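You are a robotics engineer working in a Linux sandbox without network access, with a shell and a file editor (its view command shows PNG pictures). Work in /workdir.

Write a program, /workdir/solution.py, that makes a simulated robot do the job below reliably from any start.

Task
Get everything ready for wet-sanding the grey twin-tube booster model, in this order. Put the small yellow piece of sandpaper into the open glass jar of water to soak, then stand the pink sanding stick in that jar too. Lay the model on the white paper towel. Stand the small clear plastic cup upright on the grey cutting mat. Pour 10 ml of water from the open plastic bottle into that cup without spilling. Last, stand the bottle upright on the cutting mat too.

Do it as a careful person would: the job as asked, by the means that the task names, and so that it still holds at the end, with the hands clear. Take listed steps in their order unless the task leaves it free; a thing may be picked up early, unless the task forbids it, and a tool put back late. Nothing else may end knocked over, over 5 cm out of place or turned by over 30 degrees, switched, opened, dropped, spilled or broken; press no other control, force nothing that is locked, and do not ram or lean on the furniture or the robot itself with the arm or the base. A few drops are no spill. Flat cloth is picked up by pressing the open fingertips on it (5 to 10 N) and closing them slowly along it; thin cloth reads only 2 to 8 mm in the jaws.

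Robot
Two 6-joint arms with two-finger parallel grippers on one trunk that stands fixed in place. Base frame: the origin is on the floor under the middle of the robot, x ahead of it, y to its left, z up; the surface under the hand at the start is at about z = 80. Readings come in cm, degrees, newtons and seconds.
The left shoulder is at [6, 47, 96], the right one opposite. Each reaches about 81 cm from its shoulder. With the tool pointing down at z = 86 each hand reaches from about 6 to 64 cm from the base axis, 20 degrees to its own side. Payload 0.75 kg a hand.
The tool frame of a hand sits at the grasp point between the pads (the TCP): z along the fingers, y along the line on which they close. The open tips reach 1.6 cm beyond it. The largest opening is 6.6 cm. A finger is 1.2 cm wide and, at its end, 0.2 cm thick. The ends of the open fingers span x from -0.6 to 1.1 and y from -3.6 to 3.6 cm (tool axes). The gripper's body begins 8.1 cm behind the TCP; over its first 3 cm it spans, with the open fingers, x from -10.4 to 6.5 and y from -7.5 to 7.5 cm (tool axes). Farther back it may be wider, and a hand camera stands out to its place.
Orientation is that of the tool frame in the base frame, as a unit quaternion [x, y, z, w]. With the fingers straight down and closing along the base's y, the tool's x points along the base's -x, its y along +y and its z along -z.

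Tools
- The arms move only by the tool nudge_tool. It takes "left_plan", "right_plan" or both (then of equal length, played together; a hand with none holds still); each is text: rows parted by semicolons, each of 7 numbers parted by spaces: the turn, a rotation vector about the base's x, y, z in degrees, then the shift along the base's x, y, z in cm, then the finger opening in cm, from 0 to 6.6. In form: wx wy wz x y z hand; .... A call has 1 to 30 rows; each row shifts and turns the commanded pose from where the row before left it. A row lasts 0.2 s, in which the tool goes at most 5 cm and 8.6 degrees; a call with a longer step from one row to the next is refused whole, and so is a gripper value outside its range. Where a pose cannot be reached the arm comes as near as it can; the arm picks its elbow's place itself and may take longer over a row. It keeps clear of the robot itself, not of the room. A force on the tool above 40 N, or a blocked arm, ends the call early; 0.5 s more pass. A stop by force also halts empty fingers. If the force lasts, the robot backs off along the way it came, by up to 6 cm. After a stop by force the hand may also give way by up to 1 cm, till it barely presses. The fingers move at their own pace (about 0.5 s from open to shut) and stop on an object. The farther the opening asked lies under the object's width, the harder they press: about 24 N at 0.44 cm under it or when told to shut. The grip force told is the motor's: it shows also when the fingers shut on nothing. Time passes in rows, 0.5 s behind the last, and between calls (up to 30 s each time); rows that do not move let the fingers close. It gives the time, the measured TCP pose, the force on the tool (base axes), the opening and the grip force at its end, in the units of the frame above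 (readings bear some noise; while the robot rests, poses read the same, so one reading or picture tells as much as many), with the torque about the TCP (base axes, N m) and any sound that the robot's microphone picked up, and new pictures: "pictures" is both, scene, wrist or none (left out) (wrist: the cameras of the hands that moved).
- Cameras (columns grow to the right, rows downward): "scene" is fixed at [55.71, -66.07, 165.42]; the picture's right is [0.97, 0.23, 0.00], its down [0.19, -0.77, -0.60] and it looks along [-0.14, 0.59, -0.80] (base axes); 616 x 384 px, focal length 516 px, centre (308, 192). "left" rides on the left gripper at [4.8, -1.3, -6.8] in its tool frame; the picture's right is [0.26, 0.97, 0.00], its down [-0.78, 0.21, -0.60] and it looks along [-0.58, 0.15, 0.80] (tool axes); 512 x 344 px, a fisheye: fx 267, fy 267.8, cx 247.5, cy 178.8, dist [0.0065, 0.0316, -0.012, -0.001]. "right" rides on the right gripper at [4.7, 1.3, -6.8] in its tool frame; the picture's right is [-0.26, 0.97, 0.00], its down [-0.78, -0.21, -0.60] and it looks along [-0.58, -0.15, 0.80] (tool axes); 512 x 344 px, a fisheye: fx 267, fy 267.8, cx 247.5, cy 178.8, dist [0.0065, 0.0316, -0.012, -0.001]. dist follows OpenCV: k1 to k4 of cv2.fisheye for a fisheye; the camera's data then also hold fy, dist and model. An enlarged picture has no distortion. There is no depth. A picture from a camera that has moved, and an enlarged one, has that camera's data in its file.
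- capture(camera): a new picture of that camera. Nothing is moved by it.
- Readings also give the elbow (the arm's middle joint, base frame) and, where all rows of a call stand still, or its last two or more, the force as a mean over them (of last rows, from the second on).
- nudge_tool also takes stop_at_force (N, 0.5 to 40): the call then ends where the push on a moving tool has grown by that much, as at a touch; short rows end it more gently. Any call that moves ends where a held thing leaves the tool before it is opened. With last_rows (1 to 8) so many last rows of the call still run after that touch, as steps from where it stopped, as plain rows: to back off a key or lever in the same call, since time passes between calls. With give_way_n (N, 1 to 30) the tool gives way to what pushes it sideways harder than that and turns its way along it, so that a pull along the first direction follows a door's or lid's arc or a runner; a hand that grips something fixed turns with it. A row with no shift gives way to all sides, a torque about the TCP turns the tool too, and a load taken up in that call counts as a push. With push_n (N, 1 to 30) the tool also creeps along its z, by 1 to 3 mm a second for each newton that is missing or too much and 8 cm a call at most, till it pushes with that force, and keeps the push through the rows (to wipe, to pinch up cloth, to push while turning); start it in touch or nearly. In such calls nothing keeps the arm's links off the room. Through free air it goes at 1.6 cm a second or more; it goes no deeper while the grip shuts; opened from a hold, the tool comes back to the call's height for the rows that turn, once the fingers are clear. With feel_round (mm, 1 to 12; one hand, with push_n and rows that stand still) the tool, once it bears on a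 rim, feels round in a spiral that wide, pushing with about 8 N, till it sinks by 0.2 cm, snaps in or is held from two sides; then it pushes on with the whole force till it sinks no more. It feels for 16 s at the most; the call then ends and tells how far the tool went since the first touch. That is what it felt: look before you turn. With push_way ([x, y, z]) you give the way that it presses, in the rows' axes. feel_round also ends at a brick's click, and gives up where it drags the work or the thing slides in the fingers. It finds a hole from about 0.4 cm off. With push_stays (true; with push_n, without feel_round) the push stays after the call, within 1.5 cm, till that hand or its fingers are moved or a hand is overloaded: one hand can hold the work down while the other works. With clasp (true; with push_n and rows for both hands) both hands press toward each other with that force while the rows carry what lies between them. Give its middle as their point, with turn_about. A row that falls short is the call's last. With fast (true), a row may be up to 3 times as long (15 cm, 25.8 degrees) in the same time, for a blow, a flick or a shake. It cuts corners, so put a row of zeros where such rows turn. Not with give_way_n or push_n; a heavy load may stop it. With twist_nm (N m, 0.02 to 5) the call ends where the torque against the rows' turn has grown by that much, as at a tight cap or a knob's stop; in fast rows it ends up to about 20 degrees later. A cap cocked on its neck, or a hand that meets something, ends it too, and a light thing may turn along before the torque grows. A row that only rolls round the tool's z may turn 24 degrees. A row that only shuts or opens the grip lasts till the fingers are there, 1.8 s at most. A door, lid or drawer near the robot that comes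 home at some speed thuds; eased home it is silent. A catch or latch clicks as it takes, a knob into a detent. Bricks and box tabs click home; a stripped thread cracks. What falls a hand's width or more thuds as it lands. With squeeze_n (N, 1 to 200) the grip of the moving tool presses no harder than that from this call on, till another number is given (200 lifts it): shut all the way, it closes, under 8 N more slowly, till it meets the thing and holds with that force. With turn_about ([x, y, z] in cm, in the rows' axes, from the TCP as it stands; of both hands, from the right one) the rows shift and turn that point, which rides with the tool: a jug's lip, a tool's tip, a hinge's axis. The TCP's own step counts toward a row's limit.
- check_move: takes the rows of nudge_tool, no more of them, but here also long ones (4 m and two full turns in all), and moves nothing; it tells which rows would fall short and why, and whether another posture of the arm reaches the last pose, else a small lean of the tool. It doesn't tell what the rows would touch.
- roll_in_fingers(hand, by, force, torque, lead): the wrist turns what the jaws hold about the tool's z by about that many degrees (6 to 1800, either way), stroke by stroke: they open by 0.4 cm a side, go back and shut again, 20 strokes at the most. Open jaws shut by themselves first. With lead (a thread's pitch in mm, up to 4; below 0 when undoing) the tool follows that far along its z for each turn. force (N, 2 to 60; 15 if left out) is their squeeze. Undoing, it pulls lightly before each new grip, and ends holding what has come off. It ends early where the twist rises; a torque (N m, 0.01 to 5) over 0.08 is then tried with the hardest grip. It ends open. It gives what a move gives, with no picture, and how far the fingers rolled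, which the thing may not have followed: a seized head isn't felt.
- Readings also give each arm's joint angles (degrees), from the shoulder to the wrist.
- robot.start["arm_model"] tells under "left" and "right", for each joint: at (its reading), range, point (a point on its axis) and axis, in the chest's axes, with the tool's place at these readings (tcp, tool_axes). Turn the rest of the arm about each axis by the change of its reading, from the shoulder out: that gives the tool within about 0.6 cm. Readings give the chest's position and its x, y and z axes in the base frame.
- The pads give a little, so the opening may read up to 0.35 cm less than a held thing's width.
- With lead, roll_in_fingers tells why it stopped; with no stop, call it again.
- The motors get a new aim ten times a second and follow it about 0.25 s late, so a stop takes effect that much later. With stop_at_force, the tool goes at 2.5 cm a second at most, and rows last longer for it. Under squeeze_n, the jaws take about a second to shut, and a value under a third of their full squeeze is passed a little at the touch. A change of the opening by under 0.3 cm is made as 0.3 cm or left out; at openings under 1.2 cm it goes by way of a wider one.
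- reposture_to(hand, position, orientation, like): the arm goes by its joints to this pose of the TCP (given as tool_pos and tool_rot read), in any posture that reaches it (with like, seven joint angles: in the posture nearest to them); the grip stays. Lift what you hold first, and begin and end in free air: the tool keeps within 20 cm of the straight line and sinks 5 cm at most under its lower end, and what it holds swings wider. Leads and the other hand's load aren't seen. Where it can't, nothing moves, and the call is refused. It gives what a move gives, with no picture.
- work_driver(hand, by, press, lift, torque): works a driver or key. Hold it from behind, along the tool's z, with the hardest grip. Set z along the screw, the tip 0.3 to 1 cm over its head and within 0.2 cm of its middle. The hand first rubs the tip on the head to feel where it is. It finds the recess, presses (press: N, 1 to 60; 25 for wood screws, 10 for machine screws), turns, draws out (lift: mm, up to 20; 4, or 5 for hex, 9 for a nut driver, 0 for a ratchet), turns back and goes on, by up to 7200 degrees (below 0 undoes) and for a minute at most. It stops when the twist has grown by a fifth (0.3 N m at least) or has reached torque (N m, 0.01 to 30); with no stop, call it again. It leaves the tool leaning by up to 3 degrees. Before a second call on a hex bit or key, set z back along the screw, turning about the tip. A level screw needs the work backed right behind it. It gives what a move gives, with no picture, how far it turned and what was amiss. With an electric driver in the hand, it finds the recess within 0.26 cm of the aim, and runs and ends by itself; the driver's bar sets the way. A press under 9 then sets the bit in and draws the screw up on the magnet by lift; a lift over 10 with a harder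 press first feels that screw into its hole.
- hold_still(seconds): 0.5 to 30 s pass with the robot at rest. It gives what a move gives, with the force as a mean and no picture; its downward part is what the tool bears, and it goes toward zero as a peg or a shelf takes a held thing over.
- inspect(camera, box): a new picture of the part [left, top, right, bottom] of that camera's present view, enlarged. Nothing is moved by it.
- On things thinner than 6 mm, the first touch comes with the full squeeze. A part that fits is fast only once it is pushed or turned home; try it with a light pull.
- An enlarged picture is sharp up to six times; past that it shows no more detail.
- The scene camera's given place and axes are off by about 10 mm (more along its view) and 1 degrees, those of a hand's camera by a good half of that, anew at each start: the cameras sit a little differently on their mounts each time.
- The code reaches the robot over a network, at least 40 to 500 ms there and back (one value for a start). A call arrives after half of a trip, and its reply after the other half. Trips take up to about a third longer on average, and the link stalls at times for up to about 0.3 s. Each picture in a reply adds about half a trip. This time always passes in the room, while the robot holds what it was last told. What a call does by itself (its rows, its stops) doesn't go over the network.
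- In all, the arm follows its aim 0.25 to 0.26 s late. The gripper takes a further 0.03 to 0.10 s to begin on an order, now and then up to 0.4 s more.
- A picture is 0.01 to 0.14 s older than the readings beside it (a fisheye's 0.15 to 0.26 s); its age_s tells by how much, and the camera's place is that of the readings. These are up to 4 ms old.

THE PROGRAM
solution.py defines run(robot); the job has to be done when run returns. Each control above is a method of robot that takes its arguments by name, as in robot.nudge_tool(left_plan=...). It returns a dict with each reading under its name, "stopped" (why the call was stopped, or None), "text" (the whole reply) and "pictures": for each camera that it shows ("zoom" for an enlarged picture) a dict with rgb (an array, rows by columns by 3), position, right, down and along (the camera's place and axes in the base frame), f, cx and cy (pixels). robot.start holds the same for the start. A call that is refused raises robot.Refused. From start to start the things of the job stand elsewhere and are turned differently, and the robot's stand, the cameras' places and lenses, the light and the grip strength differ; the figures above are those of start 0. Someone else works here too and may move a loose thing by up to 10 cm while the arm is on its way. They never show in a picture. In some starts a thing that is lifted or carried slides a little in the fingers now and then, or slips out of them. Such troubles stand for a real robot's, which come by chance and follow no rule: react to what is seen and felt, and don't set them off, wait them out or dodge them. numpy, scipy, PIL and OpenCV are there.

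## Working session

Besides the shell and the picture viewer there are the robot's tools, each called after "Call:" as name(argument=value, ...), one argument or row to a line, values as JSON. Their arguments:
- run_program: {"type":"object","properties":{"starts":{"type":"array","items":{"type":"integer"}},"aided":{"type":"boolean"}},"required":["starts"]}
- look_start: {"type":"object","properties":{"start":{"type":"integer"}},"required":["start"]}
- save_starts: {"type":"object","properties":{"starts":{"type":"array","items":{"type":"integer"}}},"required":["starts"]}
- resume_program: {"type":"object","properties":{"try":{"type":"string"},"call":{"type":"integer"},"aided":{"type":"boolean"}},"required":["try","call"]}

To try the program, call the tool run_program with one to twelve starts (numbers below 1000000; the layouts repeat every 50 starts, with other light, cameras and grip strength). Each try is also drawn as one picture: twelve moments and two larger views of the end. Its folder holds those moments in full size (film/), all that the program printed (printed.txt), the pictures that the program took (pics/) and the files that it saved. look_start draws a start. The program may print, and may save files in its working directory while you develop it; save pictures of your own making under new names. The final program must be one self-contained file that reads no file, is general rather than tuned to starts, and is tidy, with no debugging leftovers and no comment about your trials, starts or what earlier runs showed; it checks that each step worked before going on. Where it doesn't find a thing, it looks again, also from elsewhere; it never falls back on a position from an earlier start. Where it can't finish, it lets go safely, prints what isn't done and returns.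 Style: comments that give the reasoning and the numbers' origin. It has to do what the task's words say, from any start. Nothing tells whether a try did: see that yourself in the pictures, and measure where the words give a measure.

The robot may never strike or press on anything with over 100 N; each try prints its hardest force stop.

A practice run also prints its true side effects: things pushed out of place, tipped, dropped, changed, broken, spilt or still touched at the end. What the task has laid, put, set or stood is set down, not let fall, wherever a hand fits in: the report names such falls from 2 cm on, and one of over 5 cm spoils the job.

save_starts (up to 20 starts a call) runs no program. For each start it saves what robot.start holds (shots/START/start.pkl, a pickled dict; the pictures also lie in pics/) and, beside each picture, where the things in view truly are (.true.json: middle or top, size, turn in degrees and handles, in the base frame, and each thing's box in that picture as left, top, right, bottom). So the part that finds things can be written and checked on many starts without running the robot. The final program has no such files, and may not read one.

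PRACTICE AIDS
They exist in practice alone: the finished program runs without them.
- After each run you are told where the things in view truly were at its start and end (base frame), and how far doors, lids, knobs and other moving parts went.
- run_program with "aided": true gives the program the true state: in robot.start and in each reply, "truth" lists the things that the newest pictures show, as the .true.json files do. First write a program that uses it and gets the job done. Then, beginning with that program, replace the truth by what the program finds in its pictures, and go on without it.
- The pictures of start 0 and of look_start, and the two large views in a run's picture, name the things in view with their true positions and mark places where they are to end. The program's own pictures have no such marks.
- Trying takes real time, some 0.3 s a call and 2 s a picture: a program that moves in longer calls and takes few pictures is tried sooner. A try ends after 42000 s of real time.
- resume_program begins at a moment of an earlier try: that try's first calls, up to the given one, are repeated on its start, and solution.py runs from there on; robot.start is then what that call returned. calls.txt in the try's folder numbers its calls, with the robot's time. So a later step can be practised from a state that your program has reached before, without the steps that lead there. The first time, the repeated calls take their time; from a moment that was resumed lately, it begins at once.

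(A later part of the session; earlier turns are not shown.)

Call:
run_program(
  starts=[2,7,15,17,19,20,22,23,24,27,28,31],
  aided=true,
)

```text
start 2: the program ran to its end; ended at 413 s after 212 calls; force stops 0; side effects: none; picture: runs/023_start2/film.png
truly, at the start (base frame, cm): curled sandpaper middle [33.5, -16.5, 80.2], its own corners [[33.5, -13.6, 80.0], [30.8, -17.6, 80.0], [33.6, -19.4, 80.0], [36.2, -15.4, 80.0]], 100% lying open; rinse jar middle [44.2, -3.1, 83.7], turned -81.0 degrees; fine sanding stick middle [23.2, -12.9, 80.4], turned 67.0 degrees; twin booster model middle [60.3, -10.3, 81.8], turned -126.0 degrees; paper towel middle [41.0, -37.0, 80.0], its own corners [[32.4, -23.5, 80.3], [34.1, -51.4, 80.1], [49.6, -50.5, 80.0], [47.9, -22.6, 80.3]], 100% lying open; water cup middle [34.4, 3.0, 81.9], turned 83.0 degrees; cutting mat top [67.5, -9.0, 80.2], turned -90.0 degrees; water bottle middle [45.5, 12.6, 88.1], turned -7.0 degrees; unpainted model wing middle [55.0, 22.5, 80.2], turned -95.0 degrees; display base middle [58.0, -47.5, 81.0], turned -90.0 degrees; cutting mat middle [67.2, -14.9, 80.1], turned -90.0 degrees; stirring stick middle [51.5, 32.0, 80.1], turned -87.0 degrees; black clamp handle middle [62.5, 15.5, 80.7], turned to -0.0 degrees (shut 0.0, open 40.0); spring clamp middle [63.7, 16.7, 80.6], turned -52.0 degrees
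truly, at the end (base frame, cm): curled sandpaper middle [45.4, -2.3, 87.5], its own corners [[46.9, -0.2, 86.7], [43.0, -2.4, 87.2], [43.7, -3.9, 87.7], [48.0, -3.1, 87.1]], 79% lying open; rinse jar middle [47.4, -1.3, 83.7], turned -86.0 degrees; fine sanding stick middle [23.2, -12.9, 80.4], turned 67.0 degrees; twin booster model middle [60.3, -10.3, 81.8], turned -126.0 degrees; paper towel middle [41.0, -37.0, 80.0], its own corners [[32.4, -23.5, 80.3], [34.1, -51.4, 80.1], [49.6, -50.5, 80.0], [47.9, -22.6, 80.3]], 100% lying open; water cup middle [34.4, 3.0, 81.9], turned 83.0 degrees; cutting mat top [67.5, -9.0, 80.2], turned -90.0 degrees; water bottle middle [45.5, 12.6, 88.1], turned -7.0 degrees
truly, parts that move: black clamp handle turns from 0 (shut) to 40 (open) degrees: -0 at the start, -0 to -0 on the way, -0 at the end; shaker jar holder turns from -50 (shut) to 50 (open) degrees: 0 at the start, 0 to 0 on the way, 0 at the end; shaker switch turns from -13 (shut) to 13 (open) degrees: -13 at the start, -13 to -13 on the way, -13 at the end; booth fan switch turns from -13 (shut) to 13 (open) degrees: -13 at the start, -13 to -13 on the way, -13 at the end; booth light switch turns from -13 (shut) to 13 (open) degrees: -13 at the start, -13 to -13 on the way, -13 at the end
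calibrated on 5 + 6 pictures, to 0.29 px
trying again, as no hand can get at the sandpaper
trying again, as the sandpaper is not in the fingers, which read 0.00 cm
trying again, as the sandpaper is not in the fingers, which read 2.00 cm
giving up, as 4 tries with the sandpaper failed
not done: sandpaper into the jar; sanding stick into the jar; model onto the towel; cup onto the mat; 10 ml into the cup, bottle onto the mat

start 7: the program ran to its end; ended at 205 s after 89 calls; force stops 0; side effects: none; picture: runs/023_start7/film.png
truly, at the start (base frame, cm): curled sandpaper middle [33.5, -21.5, 80.2], its own corners [[33.5, -18.6, 80.0], [30.8, -22.6, 80.0], [33.6, -24.4, 80.0], [36.2, -20.4, 80.0]], 100% lying open; rinse jar middle [35.3, -14.4, 83.7], turned -7.0 degrees; fine sanding stick middle [24.5, 1.5, 80.4], turned -127.0 degrees; twin booster model middle [60.3, -15.4, 81.8], turned -126.0 degrees; paper towel middle [41.0, -42.0, 80.0], its own corners [[32.4, -28.6, 80.3], [34.1, -56.4, 80.1], [49.6, -55.5, 80.0], [47.9, -27.6, 80.3]], 100% lying open; water cup middle [33.7, 5.4, 81.9], turned -24.0 degrees; cutting mat top [67.5, -14.0, 80.2], turned -90.0 degrees; water bottle middle [42.5, 3.9, 88.1], turned -51.0 degrees; unpainted model wing middle [55.0, 17.5, 80.2], turned -95.0 degrees; stirring stick middle [51.5, 27.0, 80.1], turned -87.0 degrees
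truly, at the end (base frame, cm): rinse jar middle [35.3, -14.4, 83.7], turned -7.0 degrees; fine sanding stick middle [24.5, 1.5, 80.4], turned -127.0 degrees; twin booster model middle [60.3, -15.4, 81.8], turned -126.0 degrees; paper towel middle [41.0, -42.0, 80.0], its own corners [[32.4, -28.6, 80.3], [34.1, -56.4, 80.1], [49.6, -55.5, 80.0], [47.9, -27.6, 80.3]], 100% lying open; water cup middle [33.7, 5.4, 81.9], turned -24.0 degrees; cutting mat top [67.5, -14.0, 80.2], turned -90.0 degrees; water bottle middle [42.5, 3.9, 88.1], turned -51.0 degrees; paint shaker plug middle [35.0, 60.3, 88.0], turned 0.0 degrees
truly, parts that move: black clamp handle turns from 0 (shut) to 40 (open) degrees: -0 at the start, -0 to -0 on the way, -0 at the end; shaker jar holder turns from -50 (shut) to 50 (open) degrees: 0 at the start, 0 to 0 on the way, 0 at the end; shaker switch turns from -13 (shut) to 13 (open) degrees: -13 at the start, -13 to -13 on the way, -13 at the end; booth fan switch turns from -13 (shut) to 13 (open) degrees: -13 at the start, -13 to -13 on the way, -13 at the end
calibrated on 5 + 6 pictures, to 0.27 px

start 15: the program ran to its end; ended at 255 s after 134 calls; force stops 0; side effects: none; picture: runs/023_start15/film.png
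truly, at the start (base frame, cm): curled sandpaper middle [33.5, -16.5, 80.2], its own corners [[33.5, -13.6, 80.0], [30.8, -17.6, 80.0], [33.6, -19.4, 80.0], [36.2, -15.4, 80.0]], 100% lying open; rinse jar middle [41.2, -13.3, 83.7], turned 100.0 degrees; fine sanding stick middle [25.1, -16.3, 80.4], turned 59.0 degrees; twin booster model middle [60.3, -10.3, 81.8], turned -126.0 degrees; paper towel middle [41.0, -37.0, 80.0], its own corners [[32.4, -23.5, 80.3], [34.1, -51.4, 80.1], [49.6, -50.5, 80.0], [47.9, -22.6, 80.3]], 100% lying open; water cup middle [41.3, 1.2, 81.9], turned 68.0 degrees; cutting mat top [67.5, -9.0, 80.2], turned -90.0 degrees; water bottle middle [27.1, 5.9, 88.1], turned 81.0 degrees; unpainted model wing middle [55.0, 22.5, 80.2], turned -95.0 degrees; stirring stick middle [51.5, 32.0, 80.1], turned -87.0 degrees; black clamp handle middle [62.5, 15.5, 80.7], turned to -0.0 degrees (shut 0.0, open 40.0)
truly, at the end (base frame, cm): curled sandpaper middle [40.3, -13.4, 82.3], its own corners [[41.4, -11.8, 80.4], [38.7, -12.8, 83.8], [38.7, -14.3, 83.9], [41.2, -14.9, 80.4]], 52% lying open; rinse jar middle [41.2, -13.3, 83.7], turned 100.0 degrees; fine sanding stick middle [25.1, -16.3, 80.4], turned 59.0 degrees; twin booster model middle [60.3, -10.3, 81.8], turned -126.0 degrees; paper towel middle [41.0, -37.0, 80.0], its own corners [[32.4, -23.5, 80.3], [34.1, -51.4, 80.1], [49.6, -50.5, 80.0], [47.9, -22.6, 80.3]], 100% lying open; water cup middle [41.3, 1.2, 81.9], turned 68.0 degrees; cutting mat top [67.5, -9.0, 80.2], turned -90.0 degrees; water bottle middle [27.1, 5.9, 88.1], turned 81.0 degrees
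truly, parts that move: black clamp handle turns from 0 (shut) to 40 (open) degrees: -0 at the start, -0 to -0 on the way, -0 at the end; shaker switch turns from -13 (shut) to 13 (open) degrees: -13 at the start, -13 to -13 on the way, -13 at the end
calibrated on 6 + 6 pictures, to 0.30 px
trying again, as the sandpaper is not in the fingers, which read 0.06 cm
the sandpaper is 2.0 cm from where it was taken to be

start 17: the program ran to its end; ended at 205 s after 96 calls; force stops 0; side effects: none; picture: runs/023_start17/film.png
truly, at the start (base frame, cm): curled sandpaper middle [33.5, -16.5, 80.2], its own corners [[33.5, -13.6, 80.0], [30.8, -17.6, 80.0], [33.6, -19.4, 80.0], [36.2, -15.4, 80.0]], 100% lying open; rinse jar middle [37.4, 2.9, 83.7], turned -74.0 degrees; fine sanding stick middle [33.5, -10.6, 80.4], turned -11.0 degrees; twin booster model middle [60.3, -10.3, 81.8], turned -126.0 degrees; paper towel middle [41.0, -37.0, 80.0], its own corners [[32.4, -23.5, 80.3], [34.1, -51.4, 80.1], [49.6, -50.5, 80.0], [47.9, -22.6, 80.3]], 100% lying open; water cup middle [45.9, 3.8, 81.9], turned 18.0 degrees; cutting mat top [67.5, -9.0, 80.2], turned -90.0 degrees; water bottle middle [41.7, 19.8, 88.1], turned 27.0 degrees; unpainted model wing middle [55.0, 22.5, 80.2], turned -95.0 degrees; stirring stick middle [51.5, 32.0, 80.1], turned -87.0 degrees; black clamp handle middle [62.5, 15.5, 80.7], turned to -0.0 degrees (shut 0.0, open 40.0); cutting mat middle [67.2, -14.9, 80.1], turned -90.0 degrees; spring clamp middle [63.7, 16.7, 80.6], turned -52.0 degrees
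truly, at the end (base frame, cm): curled sandpaper middle [37.5, 2.9, 81.4], its own corners [[39.6, 2.8, 80.4], [35.6, 4.9, 81.6], [34.9, 2.0, 82.1], [39.3, 1.5, 80.4]], 71% lying open; rinse jar middle [37.4, 2.9, 83.7], turned -74.0 degrees; fine sanding stick middle [33.5, -10.6, 80.4], turned -11.0 degrees; twin booster model middle [60.3, -10.3, 81.8], turned -126.0 degrees; paper towel middle [41.0, -37.0, 80.0], its own corners [[32.4, -23.5, 80.3], [34.1, -51.4, 80.1], [49.6, -50.5, 80.0], [47.9, -22.6, 80.3]], 100% lying open; water cup middle [45.9, 3.8, 81.9], turned 18.0 degrees; cutting mat top [67.5, -9.0, 80.2], turned -90.0 degrees; water bottle middle [41.7, 19.8, 88.1], turned 27.0 degrees
truly, parts that move: black clamp handle turns from 0 (shut) to 40 (open) degrees: -0 at the start, -0 to -0 on the way, -0 at the end; shaker switch turns from -13 (shut) to 13 (open) degrees: -13 at the start, -13 to -13 on the way, -13 at the end
calibrated on 6 + 6 pictures, to 0.30 px

start 19: the program ran to its end; ended at 163 s after 87 calls; force stops 0; side effects: none; picture: runs/023_start19/film.png
truly, at the start (base frame, cm): curled sandpaper middle [33.5, -16.5, 80.2], its own corners [[33.5, -13.6, 80.0], [30.8, -17.6, 80.0], [33.6, -19.4, 80.0], [36.2, -15.4, 80.0]], 100% lying open; rinse jar middle [33.8, -2.7, 83.7], turned 91.0 degrees; fine sanding stick middle [24.8, 10.4, 80.4], turned 89.0 degrees; twin booster model middle [60.3, -10.3, 81.8], turned -126.0 degrees; paper towel middle [41.0, -37.0, 80.0], its own corners [[32.4, -23.5, 80.3], [34.1, -51.4, 80.1], [49.6, -50.5, 80.0], [47.9, -22.6, 80.3]], 100% lying open; water cup middle [41.7, -13.3, 81.9], turned -24.0 degrees; cutting mat top [67.5, -9.0, 80.2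], turned -90.0 degrees; water bottle middle [43.4, -0.1, 88.1], turned -44.0 degrees; unpainted model wing middle [55.0, 22.5, 80.2], turned -95.0 degrees; black clamp handle middle [62.5, 15.5, 80.7], turned to -0.0 degrees (shut 0.0, open 40.0)
truly, at the end (base frame, cm): curled sandpaper middle [34.7, -1.8, 87.2], its own corners [[36.4, -0.1, 86.3], [32.5, -1.6, 86.9], [32.7, -3.0, 87.3], [37.0, -2.7, 86.6]], 63% lying open; rinse jar middle [36.9, -1.8, 83.7], turned 80.0 degrees; fine sanding stick middle [24.8, 10.4, 80.4], turned 89.0 degrees; twin booster model middle [60.3, -10.3, 81.8], turned -126.0 degrees; paper towel middle [41.0, -37.0, 80.0], its own corners [[32.4, -23.5, 80.3], [34.1, -51.4, 80.1], [49.6, -50.5, 80.0], [47.9, -22.6, 80.3]], 100% lying open; water cup middle [41.7, -13.3, 81.9], turned -24.0 degrees; cutting mat top [67.5, -9.0, 80.2], turned -90.0 degrees; water bottle middle [43.4, -0.1, 88.1], turned -44.0 degrees
truly, parts that move: black clamp handle turns from 0 (shut) to 40 (open) degrees: -0 at the start, -0 to -0 on the way, -0 at the end; shaker switch turns from -13 (shut) to 13 (open) degrees: -13 at the start, -13 to -13 on the way, -13 at the end
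calibrated on 5 + 6 pictures, to 0.31 px

start 20: the program ran to its end; ended at 173 s after 93 calls; force stops 0; side effects: none; picture: runs/023_start20/film.png
truly, at the start (base frame, cm): curled sandpaper middle [33.5, -16.5, 80.2], its own corners [[33.5, -13.6, 80.0], [30.8, -17.6, 80.0], [33.6, -19.4, 80.0], [36.2, -15.4, 80.0]], 100% lying open; rinse jar middle [30.4, -7.3, 83.7], turned 83.0 degrees; fine sanding stick middle [26.6, 5.9, 80.4], turned -143.0 degrees; twin booster model middle [60.3, -10.4, 81.8], turned -126.0 degrees; paper towel middle [41.0, -37.0, 80.0], its own corners [[32.4, -23.6, 80.3], [34.1, -51.4, 80.1], [49.6, -50.5, 80.0], [47.9, -22.6, 80.3]], 100% lying open; water cup middle [39.8, -2.8, 81.9], turned -10.0 degrees; cutting mat top [67.5, -9.0, 80.2], turned -90.0 degrees; water bottle middle [30.3, 18.9, 88.1], turned -1.0 degrees; unpainted model wing middle [55.0, 22.5, 80.2], turned -95.0 degrees; stirring stick middle [51.5, 32.0, 80.1], turned -87.0 degrees; black clamp handle middle [62.5, 15.5, 80.7], turned to -0.0 degrees (shut 0.0, open 40.0)
truly, at the end (base frame, cm): curled sandpaper middle [30.5, -7.1, 81.5], its own corners [[32.7, -5.9, 82.7], [28.1, -6.3, 81.6], [28.3, -7.7, 80.5], [32.8, -8.0, 80.4]], 60% lying open; rinse jar middle [30.4, -7.3, 83.7], turned 83.0 degrees; fine sanding stick middle [26.6, 5.9, 80.4], turned -143.0 degrees; twin booster model middle [60.3, -10.4, 81.8], turned -126.0 degrees; paper towel middle [41.0, -37.0, 80.0], its own corners [[32.4, -23.6, 80.3], [34.1, -51.4, 80.1], [49.6, -50.5, 80.0], [47.9, -22.6, 80.3]], 100% lying open; water cup middle [39.8, -2.8, 81.9], turned -10.0 degrees; cutting mat top [67.5, -9.0, 80.2], turned -90.0 degrees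; water bottle middle [30.3, 18.9, 88.1], turned -1.0 degrees
truly, parts that move: black clamp handle turns from 0 (shut) to 40 (open) degrees: -0 at the start, -0 to -0 on the way, -0 at the end; shaker switch turns from -13 (shut) to 13 (open) degrees: -13 at the start, -13 to -13 on the way, -13 at the end
calibrated on 6 + 6 pictures, to 0.33 px

start 22: the program ran to its end; ended at 168 s after 89 calls; force stops 0; side effects: none; picture: runs/023_start22/film.png
truly, at the start (base frame, cm): curled sandpaper middle [38.5, -21.5, 80.2], its own corners [[38.5, -18.6, 80.0], [35.8, -22.6, 80.0], [38.6, -24.4, 80.0], [41.2, -20.4, 80.0]], 100% lying open; rinse jar middle [50.2, -21.5, 83.7], turned -113.0 degrees; fine sanding stick middle [29.8, -15.2, 80.4], turned -119.0 degrees; twin booster model middle [65.3, -15.4, 81.8], turned -126.0 degrees; paper towel middle [46.0, -42.0, 80.0], its own corners [[37.4, -28.6, 80.3], [39.1, -56.4, 80.1], [54.6, -55.5, 80.0], [52.9, -27.6, 80.3]], 100% lying open; water cup middle [45.0, -7.5, 81.9], turned -152.0 degrees; cutting mat top [72.5, -14.0, 80.2], turned -90.0 degrees; water bottle middle [40.3, 7.4, 88.1], turned -24.0 degrees; unpainted model wing middle [60.0, 17.5, 80.2], turned -95.0 degrees; stirring stick middle [56.5, 27.0, 80.1], turned -87.0 degrees; display base middle [63.0, -52.5, 81.0], turned -90.0 degrees
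truly, at the end (base frame, cm): curled sandpaper middle [49.9, -21.5, 81.5], its own corners [[49.9, -18.9, 81.2], [48.0, -23.0, 82.3], [48.8, -23.5, 80.9], [51.9, -21.1, 80.8]], 65% lying open; rinse jar middle [50.2, -21.5, 83.7], turned -113.0 degrees; fine sanding stick middle [29.8, -15.2, 80.4], turned -119.0 degrees; twin booster model middle [65.3, -15.4, 81.8], turned -126.0 degrees; paper towel middle [46.0, -42.0, 80.0], its own corners [[37.4, -28.6, 80.3], [39.1, -56.4, 80.1], [54.6, -55.5, 80.0], [52.9, -27.6, 80.3]], 100% lying open; water cup middle [45.0, -7.5, 81.9], turned -152.0 degrees; cutting mat top [72.5, -14.0, 80.2], turned -90.0 degrees; water bottle middle [40.3, 7.4, 88.1], turned -24.0 degrees
truly, parts that move: shaker switch turns from -13 (shut) to 13 (open) degrees: -13 at the start, -13 to -13 on the way, -13 at the end; black clamp handle turns from 0 (shut) to 40 (open) degrees: -0 at the start, -0 to -0 on the way, -0 at the end; booth fan switch turns from -13 (shut) to 13 (open) degrees: -13 at the start, -13 to -13 on the way, -13 at the end
calibrated on 5 + 6 pictures, to 0.33 px

start 23: the program ran to its end; ended at 181 s after 92 calls; force stops 0; side effects: none; picture: runs/023_start23/film.png
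truly, at the start (base frame, cm): curled sandpaper middle [33.5, -21.5, 80.2], its own corners [[33.5, -18.6, 80.0], [30.8, -22.6, 80.0], [33.6, -24.4, 80.0], [36.2, -20.4, 80.0]], 100% lying open; rinse jar middle [35.3, -10.3, 83.7], turned 89.0 degrees; fine sanding stick middle [27.3, -7.2, 80.4], turned -77.0 degrees; twin booster model middle [60.3, -15.4, 81.8], turned -126.0 degrees; paper towel middle [41.0, -42.0, 80.0], its own corners [[32.4, -28.6, 80.3], [34.1, -56.4, 80.1], [49.6, -55.5, 80.0], [47.9, -27.6, 80.3]], 100% lying open; water cup middle [38.5, -2.6, 81.9], turned 78.0 degrees; cutting mat top [67.5, -14.0, 80.2], turned -90.0 degrees; water bottle middle [27.2, 10.4, 88.1], turned 91.0 degrees; unpainted model wing middle [55.0, 17.5, 80.2], turned -95.0 degrees; stirring stick middle [51.5, 27.0, 80.1], turned -87.0 degrees; cutting mat middle [67.2, -19.9, 80.1], turned -90.0 degrees; black clamp handle middle [62.5, 10.5, 80.7], turned to -0.0 degrees (shut 0.0, open 40.0); spring clamp middle [63.7, 11.7, 80.6], turned -52.0 degrees
truly, at the end (base frame, cm): curled sandpaper middle [35.2, -10.5, 81.6], its own corners [[37.6, -9.1, 81.4], [33.0, -9.2, 81.8], [32.9, -11.3, 81.7], [37.1, -12.2, 80.8]], 84% lying open; rinse jar middle [35.3, -10.3, 83.7], turned 89.0 degrees; fine sanding stick middle [27.3, -7.2, 80.4], turned -77.0 degrees; twin booster model middle [60.3, -15.4, 81.8], turned -126.0 degrees; paper towel middle [41.0, -42.0, 80.0], its own corners [[32.4, -28.6, 80.3], [34.1, -56.4, 80.1], [49.6, -55.5, 80.0], [47.9, -27.6, 80.3]], 100% lying open; water cup middle [38.5, -2.6, 81.9], turned 78.0 degrees; cutting mat top [67.5, -14.0, 80.2], turned -90.0 degrees; water bottle middle [27.2, 10.4, 88.1], turned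 91.0 degrees; paint shaker plug middle [35.0, 60.3, 88.0], turned 0.0 degrees
truly, parts that move: black clamp handle turns from 0 (shut) to 40 (open) degrees: -0 at the start, -0 to -0 on the way, -0 at the end; shaker jar holder turns from -50 (shut) to 50 (open) degrees: 0 at the start, 0 to 0 on the way, 0 at the end; shaker switch turns from -13 (shut) to 13 (open) degrees: -13 at the start, -13 to -13 on the way, -13 at the end; booth fan switch turns from -13 (shut) to 13 (open) degrees: -13 at the start, -13 to -13 on the way, -13 at the end
calibrated on 5 + 6 pictures, to 0.28 px

start 24: the program ran to its end; ended at 157 s after 87 calls; force stops 0; side effects: none; picture: runs/023_start24/film.png
truly, at the start (base frame, cm): curled sandpaper middle [33.5, -16.5, 80.2], its own corners [[33.5, -13.6, 80.0], [30.8, -17.6, 80.0], [33.6, -19.4, 80.0], [36.2, -15.4, 80.0]], 100% lying open; rinse jar middle [40.1, -13.7, 83.7], turned 95.0 degrees; fine sanding stick middle [29.2, 1.3, 80.4], turned 5.0 degrees; twin booster model middle [60.3, -10.3, 81.8], turned -126.0 degrees; paper towel middle [41.0, -37.0, 80.0], its own corners [[32.4, -23.5, 80.3], [34.1, -51.4, 80.1], [49.6, -50.5, 80.0], [47.9, -22.6, 80.3]], 100% lying open; water cup middle [46.5, 0.7, 81.9], turned 120.0 degrees; cutting mat top [67.5, -9.0, 80.2], turned -90.0 degrees; water bottle middle [40.4, 9.9, 88.1], turned 86.0 degrees; unpainted model wing middle [55.0, 22.5, 80.2], turned -95.0 degrees; stirring stick middle [51.5, 32.0, 80.1], turned -87.0 degrees; black clamp handle middle [62.5, 15.5, 80.7], turned to -0.0 degrees (shut 0.0, open 40.0); cutting mat middle [67.2, -14.9, 80.1], turned -90.0 degrees
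truly, at the end (base frame, cm): curled sandpaper middle [39.7, -13.5, 81.9], its own corners [[41.3, -11.8, 80.4], [37.6, -12.9, 82.9], [37.8, -14.6, 83.0], [41.3, -14.9, 80.4]], 67% lying open; rinse jar middle [40.1, -13.7, 83.7], turned 95.0 degrees; fine sanding stick middle [29.2, 1.3, 80.4], turned 5.0 degrees; twin booster model middle [60.3, -10.3, 81.8], turned -126.0 degrees; paper towel middle [41.0, -37.0, 80.0], its own corners [[32.4, -23.5, 80.3], [34.1, -51.4, 80.1], [49.6, -50.5, 80.0], [47.9, -22.6, 80.3]], 100% lying open; water cup middle [46.5, 0.7, 81.9], turned 120.0 degrees; cutting mat top [67.5, -9.0, 80.2], turned -90.0 degrees; water bottle middle [40.4, 9.9, 88.1], turned 86.0 degrees
truly, parts that move: black clamp handle turns from 0 (shut) to 40 (open) degrees: -0 at the start, -0 to -0 on the way, -0 at the end; shaker jar holder turns from -50 (shut) to 50 (open) degrees: 0 at the start, 0 to 0 on the way, 0 at the end; shaker switch turns from -13 (shut) to 13 (open) degrees: -13 at the start, -13 to -13 on the way, -13 at the end
calibrated on 5 + 6 pictures, to 0.32 px

start 27: the program ran to its end; ended at 258 s after 114 calls; force stops 0; side effects: none; picture: runs/023_start27/film.png
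truly, at the start (base frame, cm): curled sandpaper middle [33.5, -16.5, 80.2], its own corners [[33.5, -13.6, 80.0], [30.8, -17.6, 80.0], [33.6, -19.4, 80.0], [36.2, -15.4, 80.0]], 100% lying open; rinse jar middle [45.6, -5.7, 83.7], turned 94.0 degrees; fine sanding stick middle [24.9, 11.4, 80.4], turned 82.0 degrees; twin booster model middle [60.3, -10.4, 81.8], turned -126.0 degrees; paper towel middle [41.0, -37.0, 80.0], its own corners [[32.4, -23.6, 80.3], [34.1, -51.4, 80.1], [49.6, -50.5, 80.0], [47.9, -22.6, 80.3]], 100% lying open; water cup middle [31.8, -6.1, 81.9], turned 84.0 degrees; cutting mat top [67.5, -9.0, 80.2], turned -90.0 degrees; water bottle middle [38.5, 3.2, 88.1], turned -128.0 degrees; unpainted model wing middle [55.0, 22.5, 80.2], turned -95.0 degrees; black clamp handle middle [62.5, 15.5, 80.7], turned to -0.0 degrees (shut 0.0, open 40.0); cutting mat middle [67.2, -14.9, 80.1], turned -90.0 degrees; stirring stick middle [51.5, 32.0, 80.1], turned -87.0 degrees; display base middle [58.0, -47.5, 81.0], turned -90.0 degrees
truly, at the end (base frame, cm): curled sandpaper middle [46.0, -4.2, 82.5], its own corners [[45.2, -2.5, 80.4], [44.4, -4.9, 84.3], [46.1, -5.8, 84.3], [47.8, -4.2, 80.4]], 53% lying open; rinse jar middle [46.4, -3.2, 83.7], turned 96.0 degrees; fine sanding stick middle [24.9, 11.4, 80.4], turned 82.0 degrees; twin booster model middle [60.3, -10.4, 81.8], turned -126.0 degrees; paper towel middle [41.0, -37.0, 80.0], its own corners [[32.4, -23.6, 80.3], [34.1, -51.4, 80.1], [49.6, -50.5, 80.0], [47.9, -22.6, 80.3]], 100% lying open; water cup middle [31.8, -6.1, 81.9], turned 84.0 degrees; cutting mat top [67.5, -9.0, 80.2], turned -90.0 degrees; water bottle middle [38.5, 3.2, 88.1], turned -128.0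 degrees
truly, parts that move: black clamp handle turns from 0 (shut) to 40 (open) degrees: -0 at the start, -0 to -0 on the way, -0 at the end; shaker switch turns from -13 (shut) to 13 (open) degrees: -13 at the start, -13 to -13 on the way, -13 at the end; shaker jar holder turns from -50 (shut) to 50 (open) degrees: 0 at the start, 0 to 0 on the way, 0 at the end
calibrated on 6 + 6 pictures, to 0.27 px

start 28: the program ran to its end; ended at 171 s after 88 calls; force stops 0; side effects: none; picture: runs/023_start28/film.png
truly, at the start (base frame, cm): curled sandpaper middle [33.5, -21.5, 80.2], its own corners [[33.5, -18.6, 80.0], [30.8, -22.6, 80.0], [33.6, -24.4, 80.0], [36.2, -20.4, 80.0]], 100% lying open; rinse jar middle [45.3, -21.4, 83.7], turned -155.0 degrees; fine sanding stick middle [25.5, -12.4, 80.4], turned 52.0 degrees; twin booster model middle [60.3, -15.4, 81.8], turned -126.0 degrees; paper towel middle [41.0, -42.0, 80.0], its own corners [[32.4, -28.6, 80.3], [34.1, -56.4, 80.1], [49.6, -55.5, 80.0], [47.9, -27.6, 80.3]], 100% lying open; water cup middle [39.0, -8.0, 81.9], turned -176.0 degrees; cutting mat top [67.5, -14.0, 80.2], turned -90.0 degrees; water bottle middle [34.1, 11.3, 88.1], turned -106.0 degrees; unpainted model wing middle [55.0, 17.5, 80.2], turned -95.0 degrees; display base middle [58.0, -52.5, 81.0], turned -90.0 degrees; stirring stick middle [51.5, 27.0, 80.1], turned -87.0 degrees; black clamp handle middle [62.5, 10.5, 80.7], turned to -0.0 degrees (shut 0.0, open 40.0); cutting mat middle [67.2, -19.9, 80.1], turned -90.0 degrees; spring clamp middle [63.7, 11.7, 80.6], turned -52.0 degrees
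truly, at the end (base frame, cm): curled sandpaper middle [45.1, -21.3, 81.2], its own corners [[47.5, -20.0, 81.8], [42.9, -20.3, 81.0], [42.9, -21.9, 80.7], [46.9, -22.9, 81.0]], 73% lying open; rinse jar middle [45.3, -21.4, 83.7], turned -155.0 degrees; fine sanding stick middle [25.5, -12.4, 80.4], turned 52.0 degrees; twin booster model middle [60.3, -15.4, 81.8], turned -126.0 degrees; paper towel middle [41.0, -42.0, 80.0], its own corners [[32.4, -28.6, 80.3], [34.1, -56.4, 80.1], [49.6, -55.5, 80.0], [47.9, -27.6, 80.3]], 100% lying open; water cup middle [39.0, -8.0, 81.9], turned -176.0 degrees; cutting mat top [67.5, -14.0, 80.2], turned -90.0 degrees; water bottle middle [34.1, 11.3, 88.1], turned -106.0 degrees
truly, parts that move: black clamp handle turns from 0 (shut) to 40 (open) degrees: -0 at the start, -0 to -0 on the way, -0 at the end; shaker switch turns from -13 (shut) to 13 (open) degrees: -13 at the start, -13 to -13 on the way, -13 at the end; booth fan switch turns from -13 (shut) to 13 (open) degrees: -13 at the start, -13 to -13 on the way, -13 at the end
calibrated on 5 + 6 pictures, to 0.26 px

start 31: the program ran to its end; ended at 175 s after 95 calls; force stops 0; side effects: none; picture: runs/023_start31/film.png
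truly, at the start (base frame, cm): curled sandpaper middle [38.5, -21.5, 80.2], its own corners [[38.5, -18.6, 80.0], [35.8, -22.6, 80.0], [38.6, -24.4, 80.0], [41.2, -20.4, 80.0]], 100% lying open; rinse jar middle [39.7, -12.9, 83.7], turned 117.0 degrees; fine sanding stick middle [30.3, -15.5, 80.4], turned 82.0 degrees; twin booster model middle [65.3, -15.4, 81.8], turned -126.0 degrees; paper towel middle [46.0, -42.0, 80.0], its own corners [[37.4, -28.6, 80.3], [39.1, -56.4, 80.1], [54.6, -55.5, 80.0], [52.9, -27.6, 80.3]], 100% lying open; water cup middle [43.4, -4.5, 81.9], turned -114.0 degrees; cutting mat top [72.5, -14.0, 80.2], turned -90.0 degrees; water bottle middle [45.8, 16.2, 88.1], turned -66.0 degrees; unpainted model wing middle [60.0, 17.5, 80.2], turned -95.0 degrees; stirring stick middle [56.5, 27.0, 80.1], turned -87.0 degrees
truly, at the end (base frame, cm): curled sandpaper middle [39.7, -12.9, 81.3], its own corners [[41.7, -11.2, 82.2], [37.2, -12.0, 81.2], [37.6, -13.9, 80.7], [42.2, -13.8, 80.6]], 75% lying open; rinse jar middle [39.7, -12.9, 83.7], turned 117.0 degrees; fine sanding stick middle [30.3, -15.5, 80.4], turned 82.0 degrees; twin booster model middle [65.3, -15.4, 81.8], turned -126.0 degrees; paper towel middle [46.0, -42.0, 80.0], its own corners [[37.4, -28.6, 80.3], [39.1, -56.4, 80.1], [54.6, -55.5, 80.0], [52.9, -27.6, 80.3]], 100% lying open; water cup middle [43.4, -4.5, 81.9], turned -114.0 degrees; cutting mat top [72.5, -14.0, 80.2], turned -90.0 degrees; water bottle middle [45.8, 16.2, 88.1], turned -66.0 degrees; paint shaker plug middle [40.0, 60.3, 88.0], turned 0.0 degrees
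truly, parts that move: shaker switch turns from -13 (shut) to 13 (open) degrees: -13 at the start, -13 to -13 on the way, -13 at the end; black clamp handle turns from 0 (shut) to 40 (open) degrees: -0 at the start, -0 to -0 on the way, -0 at the end; booth fan switch turns from -13 (shut) to 13 (open) degrees: -13 at the start, -13 to -13 on the way, -13 at the end
calibrated on 5 + 6 pictures, to 0.28 px
```

```bash
cd /workdir; ls; wc -l src/*.py; ls runs | tail -30
```

```text
dev
pics
runs
shots
solution.py
src
start0
   234 src/a_head.py
   122 src/b_mat.py
   259 src/c_arm.py
   139 src/d_sight.py
   165 src/e_things.py
   220 src/f_bench.py
   227 src/g_plan.py
   209 src/h_look.py
   146 src/i_pour.py
   304 src/j_job.py
  2025 total
021_start17
021_start2
021_start27
021_start29
021_start4
021_start5
021_start6
021_start8
022_start0
022_start12
022_start13
022_start14
022_start15
022_start16
022_start18
022_start3
022_start7
022_start9
023_start15
023_start17
023_start19
023_start2
023_start20
023_start22
023_start23
023_start24
023_start27
023_start28
023_start31
023_start7
```

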